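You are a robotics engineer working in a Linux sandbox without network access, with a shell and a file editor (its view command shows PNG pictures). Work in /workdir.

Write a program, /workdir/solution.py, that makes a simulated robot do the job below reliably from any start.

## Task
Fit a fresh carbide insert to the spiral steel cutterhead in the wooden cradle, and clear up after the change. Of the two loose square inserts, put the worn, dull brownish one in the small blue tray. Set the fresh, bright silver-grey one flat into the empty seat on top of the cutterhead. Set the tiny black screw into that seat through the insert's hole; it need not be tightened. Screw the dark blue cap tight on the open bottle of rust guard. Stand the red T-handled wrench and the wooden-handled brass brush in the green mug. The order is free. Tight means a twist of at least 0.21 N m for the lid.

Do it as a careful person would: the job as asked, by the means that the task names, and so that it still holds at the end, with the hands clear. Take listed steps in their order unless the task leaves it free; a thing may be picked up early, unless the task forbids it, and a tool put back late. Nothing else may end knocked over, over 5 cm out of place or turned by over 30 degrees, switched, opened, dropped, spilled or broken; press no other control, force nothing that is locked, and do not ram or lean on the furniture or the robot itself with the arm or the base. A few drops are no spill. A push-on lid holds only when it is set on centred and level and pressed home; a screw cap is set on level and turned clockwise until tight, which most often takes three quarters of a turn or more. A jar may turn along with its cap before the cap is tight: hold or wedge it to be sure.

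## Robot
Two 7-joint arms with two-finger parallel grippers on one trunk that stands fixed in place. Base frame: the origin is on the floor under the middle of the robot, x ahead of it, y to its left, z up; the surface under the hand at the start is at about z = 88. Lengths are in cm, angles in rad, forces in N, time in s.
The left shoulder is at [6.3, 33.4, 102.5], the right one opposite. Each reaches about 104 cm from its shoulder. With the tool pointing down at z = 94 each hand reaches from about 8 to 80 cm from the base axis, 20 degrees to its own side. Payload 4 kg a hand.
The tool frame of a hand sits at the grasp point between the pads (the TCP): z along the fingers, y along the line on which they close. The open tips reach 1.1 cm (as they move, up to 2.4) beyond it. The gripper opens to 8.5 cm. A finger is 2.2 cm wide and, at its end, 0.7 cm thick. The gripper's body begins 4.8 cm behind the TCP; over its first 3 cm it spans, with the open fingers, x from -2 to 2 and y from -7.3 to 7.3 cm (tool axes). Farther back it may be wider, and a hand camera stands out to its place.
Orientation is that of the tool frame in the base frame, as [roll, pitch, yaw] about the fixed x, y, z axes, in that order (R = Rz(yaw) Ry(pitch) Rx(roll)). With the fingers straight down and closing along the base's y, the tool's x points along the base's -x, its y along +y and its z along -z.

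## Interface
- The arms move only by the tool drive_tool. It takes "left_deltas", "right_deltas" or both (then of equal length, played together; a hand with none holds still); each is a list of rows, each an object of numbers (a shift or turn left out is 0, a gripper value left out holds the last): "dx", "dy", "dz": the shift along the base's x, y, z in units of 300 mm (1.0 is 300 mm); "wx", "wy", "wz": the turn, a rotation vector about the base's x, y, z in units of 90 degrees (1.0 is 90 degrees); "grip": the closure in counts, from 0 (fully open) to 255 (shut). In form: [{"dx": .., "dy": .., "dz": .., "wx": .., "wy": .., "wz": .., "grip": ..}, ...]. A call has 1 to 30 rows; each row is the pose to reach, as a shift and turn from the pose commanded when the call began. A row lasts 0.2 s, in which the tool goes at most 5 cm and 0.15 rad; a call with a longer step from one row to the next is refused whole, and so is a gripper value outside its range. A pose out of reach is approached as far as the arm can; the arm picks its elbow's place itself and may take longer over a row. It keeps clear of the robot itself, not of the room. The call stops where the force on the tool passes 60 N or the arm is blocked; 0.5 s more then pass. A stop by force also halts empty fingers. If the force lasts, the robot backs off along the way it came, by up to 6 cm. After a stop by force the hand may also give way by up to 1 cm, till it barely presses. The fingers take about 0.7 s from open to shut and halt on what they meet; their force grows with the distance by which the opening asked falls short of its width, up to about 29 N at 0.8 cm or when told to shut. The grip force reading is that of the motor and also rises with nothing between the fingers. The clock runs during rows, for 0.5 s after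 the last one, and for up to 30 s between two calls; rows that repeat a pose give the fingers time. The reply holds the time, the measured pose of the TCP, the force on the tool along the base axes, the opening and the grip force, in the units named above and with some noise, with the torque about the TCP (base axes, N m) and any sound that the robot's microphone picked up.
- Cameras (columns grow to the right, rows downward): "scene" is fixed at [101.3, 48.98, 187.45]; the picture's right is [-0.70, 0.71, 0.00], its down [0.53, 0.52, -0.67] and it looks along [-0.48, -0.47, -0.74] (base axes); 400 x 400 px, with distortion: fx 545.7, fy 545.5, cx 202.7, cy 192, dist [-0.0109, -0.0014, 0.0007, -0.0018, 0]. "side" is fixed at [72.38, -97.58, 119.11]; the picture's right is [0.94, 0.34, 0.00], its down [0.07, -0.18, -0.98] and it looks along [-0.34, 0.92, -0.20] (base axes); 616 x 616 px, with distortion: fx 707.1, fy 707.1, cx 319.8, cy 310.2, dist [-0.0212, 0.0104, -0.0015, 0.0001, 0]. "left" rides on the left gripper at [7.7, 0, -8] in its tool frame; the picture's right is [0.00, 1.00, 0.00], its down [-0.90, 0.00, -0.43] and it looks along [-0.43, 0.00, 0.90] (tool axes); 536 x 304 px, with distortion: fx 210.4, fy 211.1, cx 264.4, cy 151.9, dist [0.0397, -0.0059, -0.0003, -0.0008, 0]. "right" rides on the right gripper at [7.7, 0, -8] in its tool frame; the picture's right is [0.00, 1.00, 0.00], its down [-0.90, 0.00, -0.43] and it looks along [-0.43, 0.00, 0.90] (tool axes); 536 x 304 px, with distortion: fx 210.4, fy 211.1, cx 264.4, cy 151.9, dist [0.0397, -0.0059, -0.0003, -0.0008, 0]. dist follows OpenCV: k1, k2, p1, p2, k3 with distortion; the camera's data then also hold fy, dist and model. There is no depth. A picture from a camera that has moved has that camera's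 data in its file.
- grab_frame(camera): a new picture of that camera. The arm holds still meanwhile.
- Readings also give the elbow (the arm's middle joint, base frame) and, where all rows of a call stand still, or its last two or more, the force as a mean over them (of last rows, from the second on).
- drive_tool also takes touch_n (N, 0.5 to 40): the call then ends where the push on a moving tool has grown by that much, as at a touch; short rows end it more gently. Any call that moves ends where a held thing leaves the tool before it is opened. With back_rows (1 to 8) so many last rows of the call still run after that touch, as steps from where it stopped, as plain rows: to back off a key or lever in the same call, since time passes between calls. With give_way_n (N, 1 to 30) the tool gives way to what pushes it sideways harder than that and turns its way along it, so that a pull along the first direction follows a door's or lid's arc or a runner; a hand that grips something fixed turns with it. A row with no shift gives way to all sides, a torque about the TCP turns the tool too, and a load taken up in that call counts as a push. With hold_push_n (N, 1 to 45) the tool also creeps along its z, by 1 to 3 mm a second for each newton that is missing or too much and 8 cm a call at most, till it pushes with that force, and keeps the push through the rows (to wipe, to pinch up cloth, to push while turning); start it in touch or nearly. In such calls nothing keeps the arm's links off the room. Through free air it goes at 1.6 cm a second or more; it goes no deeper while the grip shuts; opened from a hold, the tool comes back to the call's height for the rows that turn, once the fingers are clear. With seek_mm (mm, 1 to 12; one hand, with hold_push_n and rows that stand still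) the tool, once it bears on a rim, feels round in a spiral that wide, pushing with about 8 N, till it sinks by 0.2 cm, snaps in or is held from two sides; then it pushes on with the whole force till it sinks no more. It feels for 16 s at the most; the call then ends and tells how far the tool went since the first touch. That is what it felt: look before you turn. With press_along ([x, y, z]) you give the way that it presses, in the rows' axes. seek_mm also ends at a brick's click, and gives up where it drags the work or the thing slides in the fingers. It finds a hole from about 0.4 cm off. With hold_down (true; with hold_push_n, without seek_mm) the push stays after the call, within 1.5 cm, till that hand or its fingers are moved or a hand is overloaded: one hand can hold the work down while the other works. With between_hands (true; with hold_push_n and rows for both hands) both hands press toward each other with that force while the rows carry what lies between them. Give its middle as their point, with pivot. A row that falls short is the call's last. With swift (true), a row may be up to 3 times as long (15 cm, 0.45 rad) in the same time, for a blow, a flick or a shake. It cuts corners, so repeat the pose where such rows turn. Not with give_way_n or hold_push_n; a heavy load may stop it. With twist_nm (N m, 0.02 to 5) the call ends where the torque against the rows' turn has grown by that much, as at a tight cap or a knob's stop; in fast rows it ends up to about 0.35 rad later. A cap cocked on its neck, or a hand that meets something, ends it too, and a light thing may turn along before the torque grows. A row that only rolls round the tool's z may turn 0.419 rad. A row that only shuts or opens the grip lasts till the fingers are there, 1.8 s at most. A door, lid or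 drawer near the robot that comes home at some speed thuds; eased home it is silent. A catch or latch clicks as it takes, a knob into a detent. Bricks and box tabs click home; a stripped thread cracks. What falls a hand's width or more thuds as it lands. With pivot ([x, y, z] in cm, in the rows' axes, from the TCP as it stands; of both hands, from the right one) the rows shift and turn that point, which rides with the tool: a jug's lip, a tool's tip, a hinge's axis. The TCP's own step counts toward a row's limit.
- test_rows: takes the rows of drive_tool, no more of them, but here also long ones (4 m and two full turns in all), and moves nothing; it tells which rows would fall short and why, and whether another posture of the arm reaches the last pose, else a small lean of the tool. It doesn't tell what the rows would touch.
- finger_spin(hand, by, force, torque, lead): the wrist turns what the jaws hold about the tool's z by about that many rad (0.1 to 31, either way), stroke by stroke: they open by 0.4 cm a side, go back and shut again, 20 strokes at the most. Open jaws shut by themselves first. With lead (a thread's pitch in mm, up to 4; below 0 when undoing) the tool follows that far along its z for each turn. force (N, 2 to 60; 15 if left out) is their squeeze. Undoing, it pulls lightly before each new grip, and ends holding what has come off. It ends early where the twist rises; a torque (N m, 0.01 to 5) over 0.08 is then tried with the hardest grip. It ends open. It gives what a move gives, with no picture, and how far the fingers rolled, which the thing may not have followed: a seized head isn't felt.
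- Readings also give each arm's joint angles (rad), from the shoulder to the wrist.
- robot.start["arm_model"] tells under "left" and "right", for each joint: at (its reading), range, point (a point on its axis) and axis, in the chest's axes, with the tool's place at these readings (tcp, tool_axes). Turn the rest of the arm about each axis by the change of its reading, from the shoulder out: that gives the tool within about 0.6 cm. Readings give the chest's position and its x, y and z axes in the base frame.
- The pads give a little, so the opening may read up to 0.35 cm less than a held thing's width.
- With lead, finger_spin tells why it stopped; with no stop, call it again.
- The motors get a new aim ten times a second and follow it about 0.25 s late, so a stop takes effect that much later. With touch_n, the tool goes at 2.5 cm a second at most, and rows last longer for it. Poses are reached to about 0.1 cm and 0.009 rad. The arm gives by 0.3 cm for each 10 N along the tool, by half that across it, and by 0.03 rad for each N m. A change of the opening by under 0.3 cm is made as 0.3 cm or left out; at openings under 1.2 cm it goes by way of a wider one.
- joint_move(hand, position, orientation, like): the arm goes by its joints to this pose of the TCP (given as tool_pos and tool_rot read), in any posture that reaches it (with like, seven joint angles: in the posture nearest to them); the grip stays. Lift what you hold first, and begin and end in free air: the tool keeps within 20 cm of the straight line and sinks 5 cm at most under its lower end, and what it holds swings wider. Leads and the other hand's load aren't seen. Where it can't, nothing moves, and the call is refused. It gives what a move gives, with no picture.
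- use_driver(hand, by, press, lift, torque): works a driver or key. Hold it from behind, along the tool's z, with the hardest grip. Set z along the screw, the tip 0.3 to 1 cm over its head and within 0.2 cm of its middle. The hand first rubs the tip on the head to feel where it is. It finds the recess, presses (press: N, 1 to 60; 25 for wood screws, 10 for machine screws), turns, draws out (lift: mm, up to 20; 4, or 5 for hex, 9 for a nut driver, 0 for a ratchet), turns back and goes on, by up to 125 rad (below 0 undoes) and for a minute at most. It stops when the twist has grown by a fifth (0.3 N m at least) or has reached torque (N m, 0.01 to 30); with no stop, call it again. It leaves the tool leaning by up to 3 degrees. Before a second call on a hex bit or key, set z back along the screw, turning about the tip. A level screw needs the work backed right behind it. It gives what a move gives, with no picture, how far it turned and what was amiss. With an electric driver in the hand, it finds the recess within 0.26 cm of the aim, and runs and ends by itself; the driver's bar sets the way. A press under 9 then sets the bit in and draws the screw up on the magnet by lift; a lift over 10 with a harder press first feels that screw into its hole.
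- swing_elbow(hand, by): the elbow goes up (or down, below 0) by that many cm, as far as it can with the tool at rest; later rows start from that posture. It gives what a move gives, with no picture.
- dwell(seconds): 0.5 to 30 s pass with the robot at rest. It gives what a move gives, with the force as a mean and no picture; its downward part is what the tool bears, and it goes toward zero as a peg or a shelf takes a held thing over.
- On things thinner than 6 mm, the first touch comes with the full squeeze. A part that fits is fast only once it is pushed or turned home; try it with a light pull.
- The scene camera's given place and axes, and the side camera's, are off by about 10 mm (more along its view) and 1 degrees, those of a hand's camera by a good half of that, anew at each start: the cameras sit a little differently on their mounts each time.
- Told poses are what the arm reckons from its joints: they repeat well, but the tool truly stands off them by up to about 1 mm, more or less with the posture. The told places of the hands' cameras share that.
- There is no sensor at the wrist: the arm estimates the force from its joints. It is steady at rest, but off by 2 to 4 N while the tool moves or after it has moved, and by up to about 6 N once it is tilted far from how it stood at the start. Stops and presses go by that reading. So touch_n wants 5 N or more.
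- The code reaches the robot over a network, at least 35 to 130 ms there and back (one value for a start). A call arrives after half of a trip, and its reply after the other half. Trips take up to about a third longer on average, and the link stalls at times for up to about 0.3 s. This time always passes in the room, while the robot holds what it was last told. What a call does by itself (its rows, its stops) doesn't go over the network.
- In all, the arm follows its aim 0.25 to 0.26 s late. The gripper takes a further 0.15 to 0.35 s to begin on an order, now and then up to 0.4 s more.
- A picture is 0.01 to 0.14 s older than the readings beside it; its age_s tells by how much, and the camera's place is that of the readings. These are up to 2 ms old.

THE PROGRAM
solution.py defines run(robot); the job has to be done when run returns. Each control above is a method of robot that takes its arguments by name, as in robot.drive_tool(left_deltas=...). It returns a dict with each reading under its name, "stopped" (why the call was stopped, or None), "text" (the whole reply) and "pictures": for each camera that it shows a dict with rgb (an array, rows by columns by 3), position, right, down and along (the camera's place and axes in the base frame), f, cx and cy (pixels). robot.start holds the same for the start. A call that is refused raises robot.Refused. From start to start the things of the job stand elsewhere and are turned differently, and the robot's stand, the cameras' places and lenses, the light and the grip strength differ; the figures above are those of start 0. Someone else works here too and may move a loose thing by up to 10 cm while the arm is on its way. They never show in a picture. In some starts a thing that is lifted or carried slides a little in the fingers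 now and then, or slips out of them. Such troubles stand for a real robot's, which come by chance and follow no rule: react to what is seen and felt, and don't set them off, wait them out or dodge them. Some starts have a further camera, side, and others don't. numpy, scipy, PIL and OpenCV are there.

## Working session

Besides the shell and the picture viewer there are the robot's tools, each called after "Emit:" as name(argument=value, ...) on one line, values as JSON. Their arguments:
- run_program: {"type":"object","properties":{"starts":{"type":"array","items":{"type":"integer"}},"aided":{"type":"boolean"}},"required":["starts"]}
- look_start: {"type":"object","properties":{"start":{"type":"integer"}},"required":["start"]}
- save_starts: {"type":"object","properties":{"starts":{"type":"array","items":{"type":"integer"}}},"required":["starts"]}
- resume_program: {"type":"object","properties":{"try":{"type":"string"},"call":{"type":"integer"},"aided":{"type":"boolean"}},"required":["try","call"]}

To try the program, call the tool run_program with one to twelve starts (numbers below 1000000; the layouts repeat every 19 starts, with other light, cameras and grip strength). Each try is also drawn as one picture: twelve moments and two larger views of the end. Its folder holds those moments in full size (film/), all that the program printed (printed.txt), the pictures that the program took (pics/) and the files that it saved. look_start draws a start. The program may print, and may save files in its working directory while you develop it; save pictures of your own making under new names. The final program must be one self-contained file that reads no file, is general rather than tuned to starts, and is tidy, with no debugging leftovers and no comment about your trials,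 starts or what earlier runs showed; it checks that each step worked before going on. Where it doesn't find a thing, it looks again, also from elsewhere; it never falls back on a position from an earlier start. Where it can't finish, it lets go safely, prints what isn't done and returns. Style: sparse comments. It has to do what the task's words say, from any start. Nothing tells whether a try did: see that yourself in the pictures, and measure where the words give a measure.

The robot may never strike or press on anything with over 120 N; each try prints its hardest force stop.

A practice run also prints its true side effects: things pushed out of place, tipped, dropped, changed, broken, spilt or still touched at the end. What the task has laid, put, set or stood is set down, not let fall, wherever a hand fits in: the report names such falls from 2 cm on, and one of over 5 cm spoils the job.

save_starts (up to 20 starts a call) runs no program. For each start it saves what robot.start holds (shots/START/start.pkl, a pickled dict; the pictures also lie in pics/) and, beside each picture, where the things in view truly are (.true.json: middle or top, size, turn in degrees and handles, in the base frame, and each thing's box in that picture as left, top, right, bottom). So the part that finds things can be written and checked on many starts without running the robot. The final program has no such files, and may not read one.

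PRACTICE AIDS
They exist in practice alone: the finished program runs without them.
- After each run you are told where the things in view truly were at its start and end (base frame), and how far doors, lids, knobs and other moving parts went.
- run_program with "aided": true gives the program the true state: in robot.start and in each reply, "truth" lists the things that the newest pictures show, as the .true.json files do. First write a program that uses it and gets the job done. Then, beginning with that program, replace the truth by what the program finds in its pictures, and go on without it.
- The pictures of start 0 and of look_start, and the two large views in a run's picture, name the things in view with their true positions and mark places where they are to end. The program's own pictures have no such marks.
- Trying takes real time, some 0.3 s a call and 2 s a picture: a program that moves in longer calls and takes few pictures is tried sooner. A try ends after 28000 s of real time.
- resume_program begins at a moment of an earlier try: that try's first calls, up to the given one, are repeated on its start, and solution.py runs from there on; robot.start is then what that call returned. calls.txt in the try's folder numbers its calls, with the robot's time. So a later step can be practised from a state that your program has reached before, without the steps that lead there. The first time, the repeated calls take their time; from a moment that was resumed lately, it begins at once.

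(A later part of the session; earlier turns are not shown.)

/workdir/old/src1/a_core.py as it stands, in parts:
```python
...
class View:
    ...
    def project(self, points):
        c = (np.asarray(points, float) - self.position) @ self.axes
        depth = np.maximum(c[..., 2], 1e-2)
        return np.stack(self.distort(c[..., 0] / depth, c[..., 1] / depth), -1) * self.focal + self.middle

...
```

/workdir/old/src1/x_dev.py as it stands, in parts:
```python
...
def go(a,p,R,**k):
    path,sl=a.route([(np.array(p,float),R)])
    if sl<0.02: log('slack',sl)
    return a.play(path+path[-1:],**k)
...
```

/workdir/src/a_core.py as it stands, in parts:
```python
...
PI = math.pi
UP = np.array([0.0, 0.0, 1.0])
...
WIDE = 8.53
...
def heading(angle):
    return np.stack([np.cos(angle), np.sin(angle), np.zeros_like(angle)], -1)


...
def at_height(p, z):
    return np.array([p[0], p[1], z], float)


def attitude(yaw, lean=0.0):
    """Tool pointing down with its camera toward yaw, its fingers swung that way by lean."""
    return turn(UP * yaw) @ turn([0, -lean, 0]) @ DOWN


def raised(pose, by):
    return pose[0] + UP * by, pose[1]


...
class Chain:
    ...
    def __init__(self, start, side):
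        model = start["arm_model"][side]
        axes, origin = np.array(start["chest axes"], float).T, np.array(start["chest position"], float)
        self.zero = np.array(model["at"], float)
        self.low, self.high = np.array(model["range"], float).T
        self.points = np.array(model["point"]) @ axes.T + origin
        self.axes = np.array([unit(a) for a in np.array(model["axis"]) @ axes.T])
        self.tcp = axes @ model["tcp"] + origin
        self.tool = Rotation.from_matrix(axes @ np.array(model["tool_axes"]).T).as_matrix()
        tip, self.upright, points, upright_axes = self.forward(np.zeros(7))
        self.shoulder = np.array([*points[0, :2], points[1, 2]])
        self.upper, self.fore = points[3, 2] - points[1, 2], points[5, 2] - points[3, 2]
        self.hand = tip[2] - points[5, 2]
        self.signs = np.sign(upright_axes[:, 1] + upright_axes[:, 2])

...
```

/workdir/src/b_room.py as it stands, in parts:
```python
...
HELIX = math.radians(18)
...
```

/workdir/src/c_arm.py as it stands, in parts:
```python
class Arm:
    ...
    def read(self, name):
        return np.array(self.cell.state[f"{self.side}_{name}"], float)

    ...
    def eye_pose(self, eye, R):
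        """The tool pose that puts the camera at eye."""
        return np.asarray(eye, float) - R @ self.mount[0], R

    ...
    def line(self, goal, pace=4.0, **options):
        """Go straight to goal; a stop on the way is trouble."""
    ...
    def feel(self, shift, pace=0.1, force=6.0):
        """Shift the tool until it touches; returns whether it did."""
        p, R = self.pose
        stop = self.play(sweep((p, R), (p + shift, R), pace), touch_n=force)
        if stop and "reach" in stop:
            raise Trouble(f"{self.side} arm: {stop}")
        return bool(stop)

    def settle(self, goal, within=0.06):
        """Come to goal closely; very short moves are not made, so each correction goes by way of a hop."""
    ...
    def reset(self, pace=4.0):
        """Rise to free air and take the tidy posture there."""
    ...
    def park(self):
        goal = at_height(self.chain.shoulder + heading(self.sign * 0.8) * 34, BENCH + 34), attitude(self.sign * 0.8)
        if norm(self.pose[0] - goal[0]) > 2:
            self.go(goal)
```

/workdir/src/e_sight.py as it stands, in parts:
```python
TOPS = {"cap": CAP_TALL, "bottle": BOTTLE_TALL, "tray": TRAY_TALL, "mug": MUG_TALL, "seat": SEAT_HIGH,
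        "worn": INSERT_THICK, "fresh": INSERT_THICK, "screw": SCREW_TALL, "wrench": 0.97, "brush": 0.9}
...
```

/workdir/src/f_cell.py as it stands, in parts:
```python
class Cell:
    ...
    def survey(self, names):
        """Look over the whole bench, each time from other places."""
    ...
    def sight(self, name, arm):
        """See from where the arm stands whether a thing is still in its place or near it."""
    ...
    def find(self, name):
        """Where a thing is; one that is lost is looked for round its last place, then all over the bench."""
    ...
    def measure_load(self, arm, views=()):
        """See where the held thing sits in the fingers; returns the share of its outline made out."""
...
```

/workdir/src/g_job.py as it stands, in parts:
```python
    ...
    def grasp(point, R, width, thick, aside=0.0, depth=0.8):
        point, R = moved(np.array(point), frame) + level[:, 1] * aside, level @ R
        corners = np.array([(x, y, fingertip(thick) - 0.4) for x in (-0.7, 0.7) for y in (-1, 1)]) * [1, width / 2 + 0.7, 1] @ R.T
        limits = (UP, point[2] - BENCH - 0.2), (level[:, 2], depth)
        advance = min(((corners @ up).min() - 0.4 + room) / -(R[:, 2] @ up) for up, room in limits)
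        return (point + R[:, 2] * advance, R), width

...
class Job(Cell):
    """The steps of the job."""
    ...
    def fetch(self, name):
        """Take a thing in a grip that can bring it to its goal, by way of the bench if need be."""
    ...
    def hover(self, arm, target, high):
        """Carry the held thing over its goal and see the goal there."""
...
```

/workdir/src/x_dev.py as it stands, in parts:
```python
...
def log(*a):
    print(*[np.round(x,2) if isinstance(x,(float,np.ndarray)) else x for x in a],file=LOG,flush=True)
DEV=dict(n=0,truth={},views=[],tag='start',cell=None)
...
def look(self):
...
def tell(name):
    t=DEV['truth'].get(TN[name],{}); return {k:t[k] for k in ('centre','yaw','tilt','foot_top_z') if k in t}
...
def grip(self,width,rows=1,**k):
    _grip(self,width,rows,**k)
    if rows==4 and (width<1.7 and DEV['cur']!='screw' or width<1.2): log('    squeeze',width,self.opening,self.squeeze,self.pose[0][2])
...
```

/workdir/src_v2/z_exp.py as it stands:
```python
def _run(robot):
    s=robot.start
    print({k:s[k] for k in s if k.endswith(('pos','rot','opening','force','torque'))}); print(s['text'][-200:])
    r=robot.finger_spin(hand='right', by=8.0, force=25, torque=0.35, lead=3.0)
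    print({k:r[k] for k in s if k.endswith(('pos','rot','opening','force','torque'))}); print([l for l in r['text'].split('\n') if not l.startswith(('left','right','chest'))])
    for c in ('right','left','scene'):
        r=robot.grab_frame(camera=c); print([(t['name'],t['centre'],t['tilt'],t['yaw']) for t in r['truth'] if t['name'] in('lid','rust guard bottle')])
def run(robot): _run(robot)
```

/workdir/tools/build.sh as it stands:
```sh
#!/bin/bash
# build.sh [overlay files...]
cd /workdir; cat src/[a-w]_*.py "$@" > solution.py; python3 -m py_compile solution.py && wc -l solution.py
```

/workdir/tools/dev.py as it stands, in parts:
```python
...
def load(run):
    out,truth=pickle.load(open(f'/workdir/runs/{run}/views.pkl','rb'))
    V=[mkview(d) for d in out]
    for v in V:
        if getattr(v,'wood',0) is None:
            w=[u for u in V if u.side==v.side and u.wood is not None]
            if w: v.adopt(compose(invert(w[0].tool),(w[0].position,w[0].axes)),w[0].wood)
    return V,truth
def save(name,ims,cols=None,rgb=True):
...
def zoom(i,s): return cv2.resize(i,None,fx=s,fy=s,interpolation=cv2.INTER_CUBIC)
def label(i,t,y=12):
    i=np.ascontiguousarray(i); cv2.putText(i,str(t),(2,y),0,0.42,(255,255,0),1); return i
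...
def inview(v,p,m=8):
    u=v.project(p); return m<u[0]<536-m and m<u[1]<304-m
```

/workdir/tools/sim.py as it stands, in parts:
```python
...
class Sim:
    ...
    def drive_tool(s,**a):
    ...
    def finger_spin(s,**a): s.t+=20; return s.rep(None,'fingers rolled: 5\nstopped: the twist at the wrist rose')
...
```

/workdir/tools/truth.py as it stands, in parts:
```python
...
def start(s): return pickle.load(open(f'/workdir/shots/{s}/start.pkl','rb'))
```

```bash
cd /workdir && awk '/== step fresh/,/== step screw/' runs/032_start42/log.txt | cut -c1-170; grep -h "confirm fresh\|confirm screw" runs/02[67]_*/log.txt runs/03[0-2]_*/log.txt | awk '{print $2,$5,$7,$8,$9,$10}' | sort | tr '\n' ';' ; sed -n 60,125p src/a_core.py; cd tools; cat > t19.py <<'EOF'
from dev import *
ims=[]
for r in ('032_start42','030_start20','030_start26','031_start38'):
    V,T=load(r)
    for v in V:
        if v.held=='fresh' and v.tag.startswith(('sight seat','measure_load')) and v.tool[0][2]>99 and len([1 for i in ims])<12:
            s=v.spots['seat'][0]; u=v.project(s).astype(int)
            if inview(v,s,40): ims.append(label(zoom(v.rgb[u[1]-36:u[1]+36,u[0]-36:u[0]+36],5),r))
save('a',ims[:8],4)
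EOF
python t19.py
```

```text
== step fresh #87 t 206.2
  sight fresh v24 score 0.99 at [ 40.4 -26.4] yaw 65 err [-0.05 -0.01] -0
  sight fresh v25 score 0.91 at [ 40.5 -26.4] yaw 65 err [-0.04  0.02] -0
  plan fresh right 1.24 True [ 40.5 -26.4  90.4] yaw 155 lean 0 cpu 0.15
   # 95 drive_tool 218.9 ['stopped in row 8 (right hand): touch']
  feel True right #95 t 218.9 [ 40.46 -26.4   90.4 ] F [-1.2  1.2  1.5] open 2.29 0.1
    squeeze 1.42 1.49 8.5 90.42
  squeezed right #97 t 222.6 [ 40.51 -26.39  90.42] F [-4.   1.5  5.6] open 1.49 8.5
  load fresh v26 share 0.95 [ 0.01 -0.    2.17] pitch -0.0 err [-0.04 -0.02 -0.01] tilt 0 open 1.49 9.0
  took right #99 t 224.7 [ 40.43 -26.44  93.21] F [-0.6  1.  -1.2] open 1.49 9.0
  sight seat v27 score 0.99 at [47.9 17. ] yaw -18 err [-0.02 -0.03] 0
  load fresh v28 share 0.98 [ 0.02 -0.    2.17] pitch -0.0 err [-0.02 -0.03  0.02] tilt 0 open 1.49 9.1
  sight seat v29 score 1.00 at [47.9 17. ] yaw -18 err [-0.01 -0.05] 0
   # 108 drive_tool 238.7 ['stopped in row 11 (right hand): touch']
  feel True right #108 t 238.7 [48.02 16.92 97.8 ] F [-0.6  0.2  0.4] open 1.49 9.0
  confirm fresh v30 share 0.93 off [0.02 0.02]
   result fresh {'centre': [48.0, 17.0, 95.4], 'yaw': -108.0, 'tilt': 0, 'foot_top_z': [95.2, 95.5]}
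== step screw #111 t 241.7
fresh 0.78 [ 0.15 -0.04] ;fresh 0.81 [ 0.08 -0.04] ;fresh 0.81 [-0. 0.04]  ;fresh 0.82 [0.02 0.01]  ;fresh 0.84 [0.08 0. ] ;fresh 0.85 [ 0.15 -0.13] ;fresh 0.86 [ 0.17 -0.12] ;fresh 0.92 [ 0.05 -0.01] ;fresh 0.93 [ 0.09 -0.06] ;fresh 0.93 [0.02 0.02]  ;fresh 0.95 [ 0.02 -0. ];fresh 0.95 [ 0.02 -0.01] ;fresh 0.96 [0.03 0.07]  ;fresh 0.97 [ 0.05 -0.04] ;fresh 0.98 [ 0.12 -0.02] ;fresh 1.0 [ 0.07 -0.03] ;fresh 1.0 [ 0.07 -0.07] ;fresh 1.0 [ 0.09 -0.05] ;fresh 1.0 [ 0.1 -0.05] ;fresh 1.0 [ 0.1 -0.12] ;screw 0.72 [ 0.06 -0.02] ;screw 0.75 [ 0. -0.1] ;screw 0.76 [ 0.07 -0.02] ;screw 0.77 [ 0.08 -0.05] ;screw 0.82 [ 0.05 -0.06] ;screw 0.82 [ 0.06 -0.03] ;screw 0.82 [ 0.14 -0.05] ;screw 0.84 [ 0.04 -0.04] ;screw 0.86 [0.06 0.02]  ;screw 0.88 [0.04 0.02]  ;screw 0.91 [-0.01 -0.03]  ;screw 0.94 [0.05 0.32]  ;screw 0.94 [0.16 0.24]  ;screw 0.95 [0.07 0.28]  ;screw 0.95 [0.09 0.25]  ;screw 0.96 [0.04 0.08]  ;screw 1.0 [ 0.03 -0.04] ;screw 1.0 [0.1 0.27]  ;screw 1.0 [0.14 0.2 ] ;def turn_vector(matrix):
    return Rotation.from_matrix(matrix).as_rotvec()


def heading(angle):
    return np.stack([np.cos(angle), np.sin(angle), np.zeros_like(angle)], -1)


def bearing(v):
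    return math.atan2(v[1], v[0])


def wrap(angle, period=2 * PI):
    return (angle + period / 2) % period - period / 2


def around(count):
    return np.arange(count) * 2 * PI / count


def at_height(p, z):
    return np.array([p[0], p[1], z], float)


def attitude(yaw, lean=0.0):
    """Tool pointing down with its camera toward yaw, its fingers swung that way by lean."""
    return turn(UP * yaw) @ turn([0, -lean, 0]) @ DOWN


def raised(pose, by):
    return pose[0] + UP * by, pose[1]


def backed(pose, by):
    return pose[0] - pose[1][:, 2] * by, pose[1]


def compose(a, b):
    return a[0] + a[1] @ b[0], a[1] @ b[1]


def invert(pose):
    return -pose[1].T @ pose[0], pose[1].T


def moved(points, pose):
    return points @ pose[1].T + pose[0]


def frame_of(spot):
    return spot.p, turn(UP * spot.yaw) @ turn([0, spot.pitch, 0]) @ turn([spot.roll, 0, 0])


def spot_at(frame, score=0.0):
    roll, pitch, yaw = Rotation.from_matrix(frame[1]).as_euler("xyz")
    return Spot(frame[0], yaw, score, pitch, roll)


def sweep(a, b, pace=4.0):
    """Poses on the straight way from a to b."""
    swing = turn_vector(b[1] @ a[1].T)
    count = max(1, math.ceil(max(norm(b[0] - a[0]) / pace, norm(swing) / 0.13)))
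    return [(a[0] + (b[0] - a[0]) * f, turn(swing * f) @ a[1]) for f in np.arange(1, count + 1) / count]


class Chain:
```

View /workdir/view/a.png

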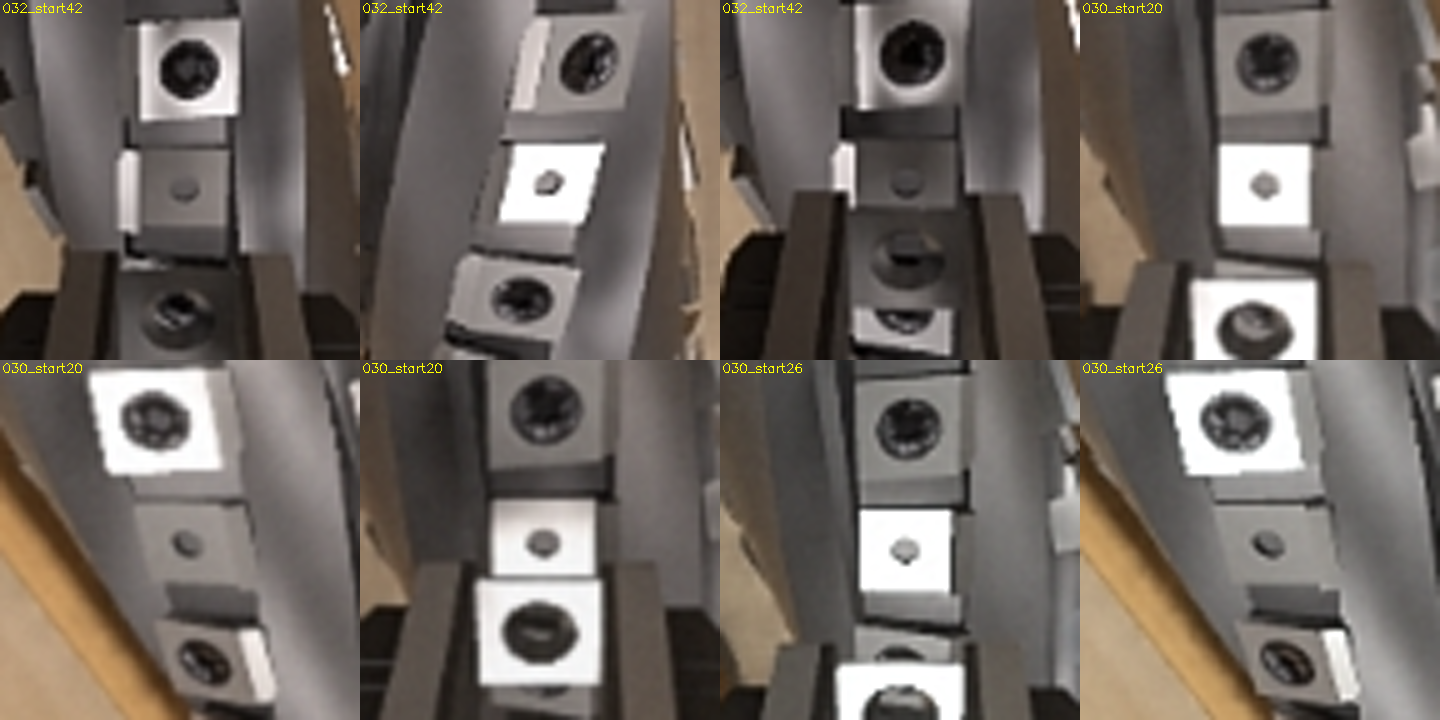

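```bash
cd /workdir && cp src/z_exp.py src/z_drop.txt && cat > src/z_exp2.py <<'EOF'
def work(self):
    for arm in self.arms: arm.reset()
    self.survey(TOPS)
    arm=self.arms[0]; arm.other.park()
    seat=self.find('seat'); DEV['what']='close'
    for yaw in (seat.yaw+HELIX,):
        R=attitude(yaw)
        arm.grip(WIDE)
        arm.go(arm.eye_pose(seat.p+UP*14,R))
        for d,s in ((0,0),(1.8,0),(0,3.0),(0,-3.0)):
            arm.line(arm.eye_pose(seat.p+UP*5.2+heading(yaw)*d+heading(yaw+PI/2)*s,R),1.0,touch_n=8); arm.look()
        arm.line(arm.eye_pose(seat.p+UP*14,R),1.5)
    DEV['cur']='screw'
    arm=self.fetch('screw')
    pose=self.hover(arm,'seat',3.5); self.measure_load(arm)
    arm.line(raised(pose,1.6),1.0); seat=self.sight('seat',arm)
    aim=seat.p-pose[1][:,0]*arm.grasp[0][0]
    log('aim',aim,'seat',seat.p)
    for dx,dy in ((0,0),(0.05,0),(-0.05,0),(0,0.05),(0,-0.05)):
        arm.settle((at_height(aim+[dx,dy,0],pose[0][2]+0.45),pose[1]),0.03)
        log('above',arm.pose[0]-aim)
        arm.line((at_height(aim+[dx,dy,0],pose[0][2]-0.05),pose[1]),0.1); arm.look()
        log('down',arm.pose[0]-aim,arm.read('ft_force'),arm.squeeze,tell('screw'))
    return []
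Job.work=work
EOF
tools/build.sh src/x_dev.py src/z_exp2.py
```

```text
1751 solution.py
```

Emit:
run_program(starts=[42], aided=true)

```text
start 42: the program ran to its end; ended at 175 s after 96 calls; force stops 0; side effects: insert screw is still touched; picture: runs/033_start42/film.png
truly, at the start (base frame, cm): worn carbide insert middle [33.7, 5.4, 88.1], turned 66.0 degrees; insert tray middle [24.9, 3.7, 88.8], turned -116.0 degrees; carbide insert middle [40.5, -26.4, 88.1], turned -25.0 degrees; top insert seat top [47.9, 17.0, 95.2], turned -108.0 degrees; insert screw middle [32.3, 20.2, 88.4], turned 158.0 degrees; rust guard bottle middle [22.4, -30.3, 96.1], turned 144.0 degrees; star wrench middle [70.5, -6.0, 88.9], turned -12.0 degrees; mug top [30.0, 48.2, 88.7], turned 65.0 degrees; brass brush middle [56.1, 16.9, 88.9], turned -87.0 degrees; helical cutterhead middle [47.9, 18.0, 92.3], turned -90.0 degrees; cutterhead cradle middle [47.9, 17.0, 90.3], turned -90.0 degrees; lid middle [25.0, -15.0, 88.8], turned -90.0 degrees; polishing block middle [48.4, -16.0, 89.6], turned -5.0 degrees; bench dog middle [63.4, 22.0, 89.1], turned -10.0 degrees; walnut panel middle [50.9, -29.0, 88.9], turned -90.0 degrees; waterstone middle [47.4, 46.0, 89.8], turned -90.0 degrees
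truly, at the end (base frame, cm): worn carbide insert middle [33.7, 5.4, 88.1], turned 66.0 degrees; insert tray middle [24.9, 3.7, 88.8], turned -116.0 degrees; carbide insert middle [40.5, -26.4, 88.1], turned -25.0 degrees; top insert seat top [48.0, 16.9, 95.2], turned -108.0 degrees; insert screw middle [47.9, 16.9, 95.6], turned 47.0 degrees; rust guard bottle middle [22.4, -30.3, 96.1], turned 144.0 degrees; star wrench middle [70.5, -6.0, 88.9], turned -12.0 degrees; mug top [30.0, 48.2, 88.7], turned 65.0 degrees; brass brush middle [56.1, 16.9, 88.9], turned -87.0 degrees; helical cutterhead middle [47.9, 17.9, 92.3], turned -90.0 degrees; cutterhead cradle middle [47.9, 17.0, 90.3], turned -90.0 degrees; bench dog middle [63.4, 22.0, 89.1], turned -10.0 degrees; bench dog middle [64.2, 5.9, 89.1], turned 5.0 degrees; waterstone middle [47.4, 46.0, 89.8], turned -90.0 degrees; wax tin lid middle [40.4, -55.0, 91.6], turned -90.0 degrees; beech blank middle [27.4, -53.0, 90.0], turned -85.0 degrees
all done
```

```bash
cd /workdir && tail -22 runs/033_start42/log.txt | cut -c1-200; cd tools; cat > t20.py <<'EOF'
from dev import *
V,T=load('033_start42'); ims=[]
for v in V[12:16]:
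    s=v.spots['seat'][0]; u=v.project(s).astype(int)
    ims.append(zoom(cv2.copyMakeBorder(v.rgb,60,60,60,60,0)[u[1]:u[1]+120,u[0]:u[0]+120],3.5))
save('a',ims,4)
EOF
python t20.py
```

```text
  plan screw left 1.25 True [32.2 20.3 90.4] yaw 0 lean 0 cpu 0.28
    squeeze 0.9 0.93 0.5 90.62
    squeeze 0.88 0.93 0.6 90.63
    squeeze 0.86 0.93 1.5 90.63
  squeezed left #59 t 131.1 [32.19 20.33 90.63] F [ 0.5  0.9 -0.9] open 0.93 1.5
  load screw v18 share 0.83 [0.01 0.   1.86] pitch -0.0 err [-0.09 -0.    0.06] tilt 0 open 0.93 1.8
  took left #61 t 133.1 [32.2  20.3  93.39] F [-1.1 -0.1 -1.9] open 0.93 1.8
  sight seat v19 score 0.94 at [48.  17.1] yaw -18 err [0.05 0.11] 0
  load screw v20 share 1.0 [ 0.13 -0.    1.86] pitch -0.0 err [-0.05 -0.01 -0.02] tilt 0 open 0.93 1.2
  sight seat v21 score 0.95 at [48.  17.1] yaw -18 err [0.05 0.11] 0
aim [48.03 17.23 95.23] seat [47.99 17.11 95.23]
above [-0.02  0.02  3.03]
down [-0.01 -0.    2.65] [ 0.2 -0.7  0. ] 1.8 {'centre': [47.9, 17.0, 95.6], 'yaw': 46.0, 'tilt': 0, 'foot_top_z': [95.2, 96.0]}
above [ 0.01 -0.01  3.04]
down [ 0.07 -0.01  2.96] [-2.6  1.6 10.4] 1.8 {'centre': [48.0, 17.0, 95.6], 'yaw': 46.0, 'tilt': 2, 'foot_top_z': [95.2, 96.0]}
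above [0.03 0.03 3.08]
down [-0.01 -0.    2.96] [-0.7  0.5  9. ] 1.2 {'centre': [47.9, 17.0, 95.6], 'yaw': 47.0, 'tilt': 3, 'foot_top_z': [95.2, 96.0]}
above [0.02 0.07 3.01]
down [0.03 0.07 2.96] [0.  0.4 9.7] 0.9 {'centre': [47.9, 17.0, 95.6], 'yaw': 47.0, 'tilt': 3, 'foot_top_z': [95.2, 96.0]}
above [-0.03 -0.07  3.07]
down [-0.   -0.1   3.01] [-1.2  0.4 12.3] 1.2 {'centre': [47.9, 16.9, 95.6], 'yaw': 47.0, 'tilt': 1, 'foot_top_z': [95.2, 96.0]}
end # 96 t 175.0 cpu 22.7 views 27
```

View /workdir/view/a.png

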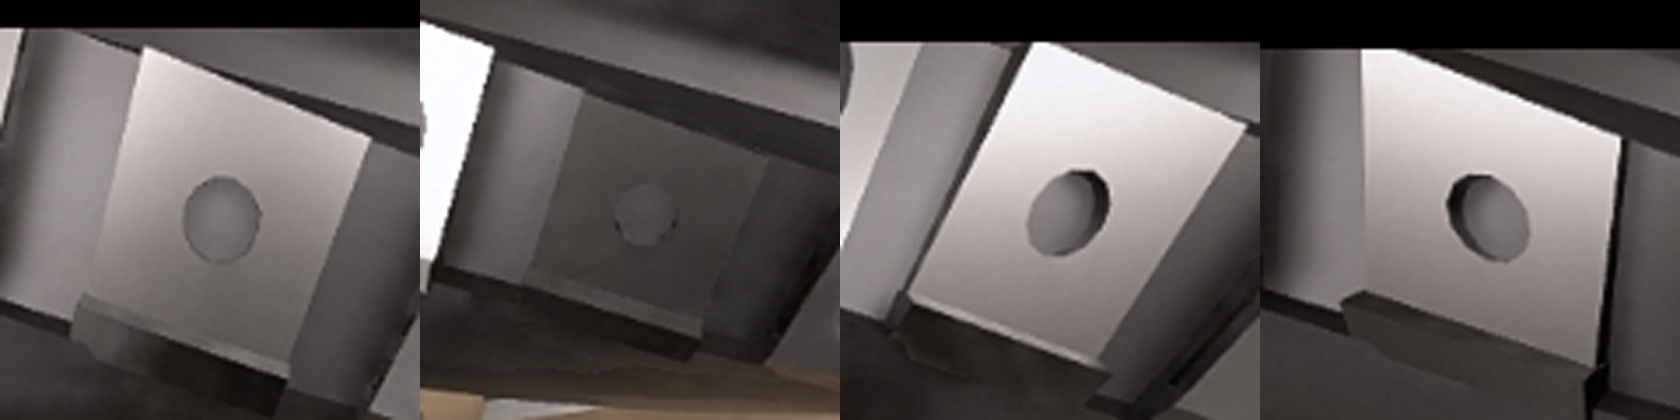

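```bash
cd /workdir && cat > solution.py <<'EOF'
import numpy as np
def run(robot):
    def tell(tag,r):
        g=robot.grab_frame(camera='right')
        t=[x for x in g.get('truth',[]) if x['name']=='insert screw']
        print(tag,r['right_tool_pos'],r['right_ft_force'],r['right_opening'],r['right_finger_force'],[(x['centre'],x['yaw'],x['tilt'],x['foot_top_z']) for x in t],r['stopped'])
    tell('start',robot.start)
    r=robot.drive_tool(right_deltas=[{'dz':0.2/30*k} for k in (1,2,3,4,5,5)]); tell('lift',r)
    r=robot.drive_tool(right_deltas=[{'dz':-0.2/30*k} for k in (1,2,3,4,5,5)],touch_n=6); tell('down',r)
    r=robot.drive_tool(right_deltas=[{'dz':-0.1/30*k} for k in (1,2,3,3)],touch_n=6); tell('down',r)
    for k in range(2):
        r=robot.finger_spin(hand='right',by=6.0,force=5,lead=0.8); tell('spin',r); print([l for l in r['text'].split('\n') if not l.startswith(('left','right','chest'))])
EOF
```

```text
(no output)
```

Emit:
resume_program(try="032_start42", call=132, aided=true)

```text
start 42: the program ran to its end; ended at 288 s after 11 calls; force stops 0; side effects: insert screw is still touched; picture: runs/034_start42/film.png
truly, at the start (base frame, cm): worn carbide insert middle [33.7, 5.4, 88.1], turned 66.0 degrees; insert tray middle [24.9, 3.7, 88.8], turned -116.0 degrees; carbide insert middle [40.5, -26.4, 88.1], turned -25.0 degrees; top insert seat top [47.9, 17.0, 95.2], turned -108.0 degrees; insert screw middle [32.3, 20.2, 88.4], turned 158.0 degrees; rust guard bottle middle [22.4, -30.3, 96.1], turned 144.0 degrees; star wrench middle [70.5, -6.0, 88.9], turned -12.0 degrees; mug top [30.0, 48.2, 88.7], turned 65.0 degrees; brass brush middle [56.1, 16.9, 88.9], turned -87.0 degrees; helical cutterhead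 middle [47.9, 18.0, 92.3], turned -90.0 degrees; cutterhead cradle middle [47.9, 17.0, 90.3], turned -90.0 degrees; lid middle [25.0, -15.0, 88.8], turned -90.0 degrees; polishing block middle [48.4, -16.0, 89.6], turned -5.0 degrees; bench dog middle [63.4, 22.0, 89.1], turned -10.0 degrees; walnut panel middle [50.9, -29.0, 88.9], turned -90.0 degrees; waterstone middle [47.4, 46.0, 89.8], turned -90.0 degrees
truly, at the end (base frame, cm): worn carbide insert middle [24.9, 3.7, 88.5], turned 64.0 degrees; insert tray middle [24.9, 3.7, 88.8], turned -116.0 degrees; carbide insert middle [48.0, 17.0, 95.4], turned -108.0 degrees; top insert seat top [47.9, 17.0, 95.2], turned -108.0 degrees; insert screw middle [47.9, 17.0, 95.6], turned -100.0 degrees; rust guard bottle middle [22.2, -30.2, 96.1], turned 144.0 degrees; star wrench middle [70.5, -6.0, 88.9], turned -12.0 degrees; mug top [30.0, 48.2, 88.7], turned 65.0 degrees; brass brush middle [56.1, 16.9, 88.9], turned -87.0 degrees; helical cutterhead middle [47.9, 18.0, 92.3], turned -90.0 degrees; cutterhead cradle middle [47.9, 17.0, 90.3], turned -90.0 degrees; bench dog middle [63.4, 22.0, 89.1], turned -10.0 degrees; bench dog middle [64.2, 5.9, 89.1], turned 5.0 degrees; waterstone middle [47.4, 46.0, 89.8], turned -90.0 degrees; mug middle [30.8, 49.8, 92.7], turned 65.0 degrees; polishing block middle [48.4, -16.0, 89.6], turned -5.0 degrees
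start [47.92, 16.97, 97.89] [-0.6, -0.5, 1.8] 0.93 1.1 [([47.9, 17.0, 95.6], -97.0, 0, [95.2, 96.0])] stopped in row 11 (right hand): the force on the tool changed by as much as was asked; the commanded pose now lies on the row's line, as far along as the tool got
lift [47.97, 16.94, 98.84] [-0.8, -0.2, -2.1] 0.87 0.0 [([47.9, 17.0, 95.6], -98.0, 0, [95.2, 96.0])] None
down [47.96, 16.94, 98.21] [-1.7, 1.9, 0.8] 0.93 0.8 [([47.9, 17.0, 95.6], -98.0, 0, [95.2, 96.0])] stopped in row 5 (right hand): the force on the tool changed by as much as was asked; the commanded pose now lies on the row's line, as far along as the tool got
down [47.96, 16.95, 98.21] [-1.8, 1.5, 4.3] 0.93 0.3 [([47.9, 17.0, 95.6], -97.0, 1, [95.2, 96.0])] None
spin [47.94, 16.94, 98.35] [-2.3, 0.0, 0.3] 0.0 20.5 [([47.9, 17.0, 95.6], -100.0, 0, [95.2, 96.0])] the grip shut on nothing
['time_s: 285.7', 'fingers rolled: 0.0', 'strokes: 0', 'stopped: the grip shut on nothing']
spin [47.94, 16.94, 98.35] [-2.4, -0.1, 0.4] 0.0 20.9 [([47.9, 17.0, 95.6], -100.0, 0, [95.2, 96.0])] the jaws are shut, and hold nothing
['time_s: 287.8', 'fingers rolled: 0.0', 'strokes: 0', 'stopped: the jaws are shut, and hold nothing']
```

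```bash
cd /workdir && cat > solution.py <<'EOF'
import numpy as np
def run(robot):
    def tell(tag,r):
        g=robot.grab_frame(camera='right')
        t=[x for x in g.get('truth',[]) if x['name'] in('insert screw','carbide insert')]
        print(tag,r['right_tool_pos'],r['right_ft_force'],r['right_opening'],r['right_finger_force'],[(x['centre'],x['yaw'],x['tilt'],x['foot_top_z']) for x in t],(r['stopped'] or '')[:40])
    tell('start',robot.start)
    for k in range(2):
        r=robot.finger_spin(hand='right',by=6.0,force=5,lead=0.8); tell('spin',r); print([l for l in r['text'].split('\n') if not l.startswith(('left','right','chest'))])
    r=robot.drive_tool(right_deltas=[{'grip':255}]*3); tell('shut',r)
    for k in range(3):
        r=robot.drive_tool(right_deltas=[{'dz':0.1/30*k} for k in (1,2,3,3,3)]); tell('lift',r)
EOF
```

```text
(no output)
```

Emit:
resume_program(try="032_start42", call=132, aided=true)

```text
start 42: the program ran to its end; ended at 372 s after 13 calls; force stops 0; side effects: none; picture: runs/035_start42/film.png
truly, at the start (base frame, cm): worn carbide insert middle [33.7, 5.4, 88.1], turned 66.0 degrees; insert tray middle [24.9, 3.7, 88.8], turned -116.0 degrees; carbide insert middle [40.5, -26.4, 88.1], turned -25.0 degrees; top insert seat top [47.9, 17.0, 95.2], turned -108.0 degrees; insert screw middle [32.3, 20.2, 88.4], turned 158.0 degrees; rust guard bottle middle [22.4, -30.3, 96.1], turned 144.0 degrees; star wrench middle [70.5, -6.0, 88.9], turned -12.0 degrees; mug top [30.0, 48.2, 88.7], turned 65.0 degrees; brass brush middle [56.1, 16.9, 88.9], turned -87.0 degrees; helical cutterhead middle [47.9, 18.0, 92.3], turned -90.0 degrees; cutterhead cradle middle [47.9, 17.0, 90.3], turned -90.0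 degrees; lid middle [25.0, -15.0, 88.8], turned -90.0 degrees; polishing block middle [48.4, -16.0, 89.6], turned -5.0 degrees; bench dog middle [63.4, 22.0, 89.1], turned -10.0 degrees; walnut panel middle [50.9, -29.0, 88.9], turned -90.0 degrees; waterstone middle [47.4, 46.0, 89.8], turned -90.0 degrees
truly, at the end (base frame, cm): worn carbide insert middle [24.9, 3.7, 88.5], turned 64.0 degrees; insert tray middle [24.9, 3.7, 88.8], turned -116.0 degrees; carbide insert middle [48.0, 17.0, 95.4], turned -112.0 degrees; top insert seat top [48.0, 17.0, 95.2], turned -108.0 degrees; insert screw middle [48.0, 17.0, 95.5], turned -23.0 degrees; rust guard bottle middle [22.2, -30.2, 96.1], turned 144.0 degrees; star wrench middle [70.5, -6.0, 88.9], turned -12.0 degrees; mug top [30.0, 48.2, 88.7], turned 65.0 degrees; brass brush middle [56.1, 16.9, 88.9], turned -87.0 degrees; helical cutterhead middle [48.0, 18.0, 92.3], turned -90.0 degrees; cutterhead cradle middle [48.0, 17.0, 90.3], turned -90.0 degrees; bench dog middle [63.4, 22.0, 89.1], turned -10.0 degrees; bench dog middle [64.2, 5.9, 89.1], turned 5.0 degrees; waterstone middle [47.4, 46.0, 89.8], turned -90.0 degrees; mug middle [30.8, 49.8, 92.7], turned 65.0 degrees; polishing block middle [48.4, -16.0, 89.6], turned -5.0 degrees
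start [47.92, 16.97, 97.89] [-0.6, -0.5, 1.8] 0.93 1.1 [([48.0, 17.0, 95.4], -108.0, 0, [95.2, 95.5]), ([47.9, 17.0, 95.6], -97.0, 0, [95.2, 96.0])] stopped in row 11 (right hand): the forc
spin [47.94, 16.93, 97.94] [-1.9, 0.3, -0.1] 1.61 0.1 [([48.0, 17.0, 95.4], -110.0, 0, [95.2, 95.5]), ([48.0, 17.0, 95.5], -71.0, 0, [95.2, 95.9])] 
['time_s: 306.4', 'fingers rolled: 6.004', 'strokes: 4']
spin [47.99, 16.99, 98.0] [-0.7, -0.8, -0.5] 1.52 0.2 [([48.0, 17.0, 95.4], -112.0, 0, [95.2, 95.5]), ([48.0, 17.0, 95.5], -25.0, 0, [95.1, 95.9])] 
['time_s: 364.9', 'fingers rolled: 6.004', 'strokes: 6']
shut [47.98, 16.99, 98.05] [-0.8, -1.0, -0.4] 0.93 25.8 [([48.0, 17.0, 95.4], -112.0, 0, [95.2, 95.5]), ([48.0, 17.0, 95.5], -24.0, 2, [95.1, 95.9])] 
lift [47.95, 16.97, 98.06] [-0.3, -0.7, -5.4] 0.93 25.5 [([48.0, 17.0, 95.4], -112.0, 0, [95.2, 95.5]), ([48.0, 17.0, 95.5], -23.0, 1, [95.1, 95.9])] 
lift [48.0, 16.95, 98.65] [-0.1, 0.4, 1.0] 0.0 19.6 [([48.0, 17.0, 95.4], -112.0, 0, [95.2, 95.5]), ([48.0, 17.0, 95.5], -23.0, 0, [95.1, 95.9])] stopped in row 5 (right hand): the held 
lift [48.02, 17.0, 98.94] [-1.2, 0.2, -1.7] 0.0 19.6 [([48.0, 17.0, 95.4], -112.0, 0, [95.2, 95.5]), ([48.0, 17.0, 95.5], -23.0, 0, [95.1, 95.9])]
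```

```bash
cd /workdir && grep -n "" runs/033_start42/calls.txt | sed -n 60,76p | tr '\n' ';'; cat > src/z_exp3.py <<'EOF'
WAY=np.array(WAYX)
def run(robot):
    robot.start['arm_model']=MODEL
    robot.start['pictures']={s:robot.grab_frame(camera=s)['pictures'][s] for s in('left','right')}
    job=Job(robot); arm=job.arms[1]; R=arm.pose[1]
    aim=np.array([48.03,17.23,95.23])
    for d in (0.45,0.38,0.31,0.25,0.2,0.15,0.1,0.05,0):
        arm.settle((aim+WAY*d+UP*3.1,R),0.03)
        arm.feel(-UP*1.0,force=5.0); p=arm.pose[0]-aim
        arm.look(); t=tell('screw')
        arm.line((aim+WAY*d+UP*3.4,R),0.2); arm.look()
        print(d,p.round(2),t,'->',tell('screw'),arm.squeeze)
        if tell('screw')['centre'][2]<95.75: break
EOF
python - <<'EOF'
import pickle,glob
s=pickle.load(open(sorted(glob.glob('/workdir/shots/*/start.pkl'))[0],'rb'))
open('/workdir/src/z_model.py','w').write('MODEL='+repr(s['arm_model'])+'\n')
EOF
sed -n 125,140p src/a_core.py; echo "WAYX=[0.31,0.95,0]" > src/z_p.py;  tools/build.sh src/x_dev.py src/z_model.py src/z_p.py src/z_exp3.py
```

```text
60:60 133.1 s drive_tool;61:61 133.3 s grab_frame;62:62 137.5 s drive_tool;63:63 137.6 s grab_frame;64:64 137.7 s grab_frame;65:65 138.9 s drive_tool;66:66 139.0 s grab_frame;67:67 140.2 s drive_tool;68:68 141.6 s drive_tool;69:69 143.0 s drive_tool;70:70 144.8 s drive_tool;71:71 144.9 s grab_frame;72:72 145.9 s drive_tool;73:73 147.3 s drive_tool;74:74 148.7 s drive_tool;75:75 150.1 s drive_tool;76:76 151.4 s drive_tool;class Chain:
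    """Kinematics of one arm."""

    def __init__(self, start, side):
        model = start["arm_model"][side]
        axes, origin = np.array(start["chest axes"], float).T, np.array(start["chest position"], float)
        self.zero = np.array(model["at"], float)
        self.low, self.high = np.array(model["range"], float).T
        self.points = np.array(model["point"]) @ axes.T + origin
        self.axes = np.array([unit(a) for a in np.array(model["axis"]) @ axes.T])
        self.tcp = axes @ model["tcp"] + origin
        self.tool = Rotation.from_matrix(axes @ np.array(model["tool_axes"]).T).as_matrix()
        tip, self.upright, points, upright_axes = self.forward(np.zeros(7))
        self.shoulder = np.array([*points[0, :2], points[1, 2]])
        self.upper, self.fore = points[3, 2] - points[1, 2], points[5, 2] - points[3, 2]
        self.hand = tip[2] - points[5, 2]
1741 solution.py
```

Emit:
resume_program(try="033_start42", call=71, aided=true)

```text
start 42: the program ran to its end; ended at 154 s after 11 calls; force stops 0; side effects: none; picture: runs/036_start42/film.png
truly, at the start (base frame, cm): worn carbide insert middle [33.7, 5.4, 88.1], turned 66.0 degrees; insert tray middle [24.9, 3.7, 88.8], turned -116.0 degrees; carbide insert middle [40.5, -26.4, 88.1], turned -25.0 degrees; top insert seat top [47.9, 17.0, 95.2], turned -108.0 degrees; insert screw middle [32.3, 20.2, 88.4], turned 158.0 degrees; rust guard bottle middle [22.4, -30.3, 96.1], turned 144.0 degrees; star wrench middle [70.5, -6.0, 88.9], turned -12.0 degrees; mug top [30.0, 48.2, 88.7], turned 65.0 degrees; brass brush middle [56.1, 16.9, 88.9], turned -87.0 degrees; helical cutterhead middle [47.9, 18.0, 92.3], turned -90.0 degrees; cutterhead cradle middle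 [47.9, 17.0, 90.3], turned -90.0 degrees; lid middle [25.0, -15.0, 88.8], turned -90.0 degrees; polishing block middle [48.4, -16.0, 89.6], turned -5.0 degrees; bench dog middle [63.4, 22.0, 89.1], turned -10.0 degrees; walnut panel middle [50.9, -29.0, 88.9], turned -90.0 degrees; waterstone middle [47.4, 46.0, 89.8], turned -90.0 degrees
truly, at the end (base frame, cm): worn carbide insert middle [33.7, 5.4, 88.1], turned 66.0 degrees; insert tray middle [24.9, 3.7, 88.8], turned -116.0 degrees; carbide insert middle [40.5, -26.4, 88.1], turned -25.0 degrees; top insert seat top [47.9, 17.0, 95.2], turned -108.0 degrees; insert screw middle [47.9, 17.0, 95.6], turned 46.0 degrees; rust guard bottle middle [22.4, -30.3, 96.1], turned 144.0 degrees; star wrench middle [70.5, -6.0, 88.9], turned -12.0 degrees; mug top [30.0, 48.2, 88.7], turned 65.0 degrees; brass brush middle [56.1, 16.9, 88.9], turned -87.0 degrees; helical cutterhead middle [47.9, 18.0, 92.3], turned -90.0 degrees; cutterhead cradle middle [47.9, 17.0, 90.3], turned -90.0 degrees; bench dog middle [63.4, 22.0, 89.1], turned -10.0 degrees; bench dog middle [64.2, 5.9, 89.1], turned 5.0 degrees; waterstone middle [47.4, 46.0, 89.8], turned -90.0 degrees; wax tin lid middle [40.4, -55.0, 91.6], turned -90.0 degrees; beech blank middle [27.4, -53.0, 90.0], turned -85.0 degrees
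0.45 [0.12 0.49 3.07] {'centre': [47.9, 17.0, 95.6], 'yaw': 46.0, 'tilt': 0, 'foot_top_z': [95.2, 96.0]} -> {'centre': [47.9, 17.0, 95.6], 'yaw': 46.0, 'tilt': 0, 'foot_top_z': [95.2, 96.0]} 0.0
```

```bash
cd /workdir && cat > src/z_exp3.py <<'EOF'
WAY=np.array(WAYX)
def run(robot):
    robot.start['arm_model']=MODEL
    robot.start['pictures']={s:robot.grab_frame(camera=s)['pictures'][s] for s in('left','right')}
    job=Job(robot); arm=job.arms[1]; R=arm.pose[1]
    aim=np.array([48.03,17.23,95.23])
    for d in DS:
        for h in (4.0,3.6,3.3,3.05,2.8,2.6,3.3):
            arm.line((aim+WAY*d+UP*h,R),0.3); arm.look(); t=tell('screw')
            print(d,h,(arm.pose[0]-aim).round(2),t['centre'],t['tilt'],arm.squeeze,arm.read('ft_force')[2])
        if tell('screw')['centre'][2]<95.75: break
EOF
echo "WAYX=[0.31,0.95,0];DS=(0.6,0.45,0.3,0.15)" > src/z_p.py;  tools/build.sh src/x_dev.py src/z_model.py src/z_p.py src/z_exp3.py
```

```text
1739 solution.py
```

Emit:
resume_program(try="033_start42", call=71, aided=true)

```text
start 42: the program ran to its end; ended at 154 s after 16 calls; force stops 0; side effects: insert screw is still touched; picture: runs/037_start42/film.png
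truly, at the start (base frame, cm): worn carbide insert middle [33.7, 5.4, 88.1], turned 66.0 degrees; insert tray middle [24.9, 3.7, 88.8], turned -116.0 degrees; carbide insert middle [40.5, -26.4, 88.1], turned -25.0 degrees; top insert seat top [47.9, 17.0, 95.2], turned -108.0 degrees; insert screw middle [32.3, 20.2, 88.4], turned 158.0 degrees; rust guard bottle middle [22.4, -30.3, 96.1], turned 144.0 degrees; star wrench middle [70.5, -6.0, 88.9], turned -12.0 degrees; mug top [30.0, 48.2, 88.7], turned 65.0 degrees; brass brush middle [56.1, 16.9, 88.9], turned -87.0 degrees; helical cutterhead middle [47.9, 18.0, 92.3], turned -90.0 degrees; cutterhead cradle middle [47.9, 17.0, 90.3], turned -90.0 degrees; lid middle [25.0, -15.0, 88.8], turned -90.0 degrees; polishing block middle [48.4, -16.0, 89.6], turned -5.0 degrees; bench dog middle [63.4, 22.0, 89.1], turned -10.0 degrees; walnut panel middle [50.9, -29.0, 88.9], turned -90.0 degrees; waterstone middle [47.4, 46.0, 89.8], turned -90.0 degrees
truly, at the end (base frame, cm): worn carbide insert middle [33.7, 5.4, 88.1], turned 66.0 degrees; insert tray middle [24.9, 3.7, 88.8], turned -116.0 degrees; carbide insert middle [40.5, -26.4, 88.1], turned -25.0 degrees; top insert seat top [48.0, 17.0, 95.2], turned -108.0 degrees; insert screw middle [48.0, 17.0, 95.6], turned 47.0 degrees; rust guard bottle middle [22.4, -30.3, 96.1], turned 144.0 degrees; star wrench middle [70.5, -6.0, 88.9], turned -12.0 degrees; mug top [30.0, 48.2, 88.7], turned 65.0 degrees; brass brush middle [56.1, 16.9, 88.9], turned -87.0 degrees; helical cutterhead middle [48.0, 18.0, 92.3], turned -90.0 degrees; cutterhead cradle middle [47.9, 17.0, 90.3], turned -90.0 degrees; bench dog middle [63.4, 22.0, 89.1], turned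 -10.0 degrees; bench dog middle [64.2, 5.9, 89.1], turned 5.0 degrees; waterstone middle [47.4, 46.0, 89.8], turned -90.0 degrees; wax tin lid middle [40.4, -55.0, 91.6], turned -90.0 degrees; beech blank middle [27.4, -53.0, 90.0], turned -85.0 degrees
0.6 4.0 [0.19 0.54 3.94] [47.9, 17.0, 95.6] 0 0.1 -0.6
0.6 3.6 [0.2  0.56 3.57] [47.9, 17.0, 95.6] 0 0.0 -0.6
0.6 3.3 [0.2  0.55 3.39] [47.9, 17.0, 95.6] 0 0.1 -0.2
0.6 3.05 [0.18 0.57 3.13] [47.9, 17.0, 95.6] 1 0.0 2.4
0.6 2.8 [0.21 0.57 3.08] [47.9, 17.0, 95.6] 2 0.3 9.1
0.6 2.6 [0.19 0.57 3.02] [48.0, 17.0, 95.6] 4 1.5 16.6
0.6 3.3 [0.23 0.55 3.04] [48.0, 17.0, 95.6] 3 0.8 12.8
```

```bash
cd /workdir && cat > src/z_exp2.py <<'EOF'
def work(self):
    for arm in self.arms: arm.reset()
    self.survey(TOPS)
    DEV['cur']='screw'
    arm=self.fetch('screw')
    pose=self.hover(arm,'seat',3.5); self.measure_load(arm)
    arm.line(raised(pose,1.6),1.0); seat=self.sight('seat',arm)
    aim=seat.p-pose[1][:,0]*arm.grasp[0][0]; R=pose[1]
    WAY=heading(seat.yaw+(PI/2 if self.state['time_s']*1000%2<1 else 0)); log('way',WAY)
    for d in (0.5,0.4,0.3,0.22,0.15,0.08,0):
        arm.settle((aim+WAY*d+UP*3.1,R),0.04); arm.look(); a=tell('screw')['centre']
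        arm.feel(-UP*1.0,force=5.0); p=arm.pose[0]-aim
        arm.look(); t=tell('screw')
        arm.line((aim+WAY*d+UP*3.4,R),0.2); arm.look()
        log('probe',d,a,p,t['centre'],t['tilt'],'->',tell('screw')['centre'],arm.squeeze)
        if tell('screw')['centre'][2]<95.75: break
    return []
Job.work=work
EOF
tools/build.sh src/x_dev.py src/z_exp2.py
```

```text
1744 solution.py
```

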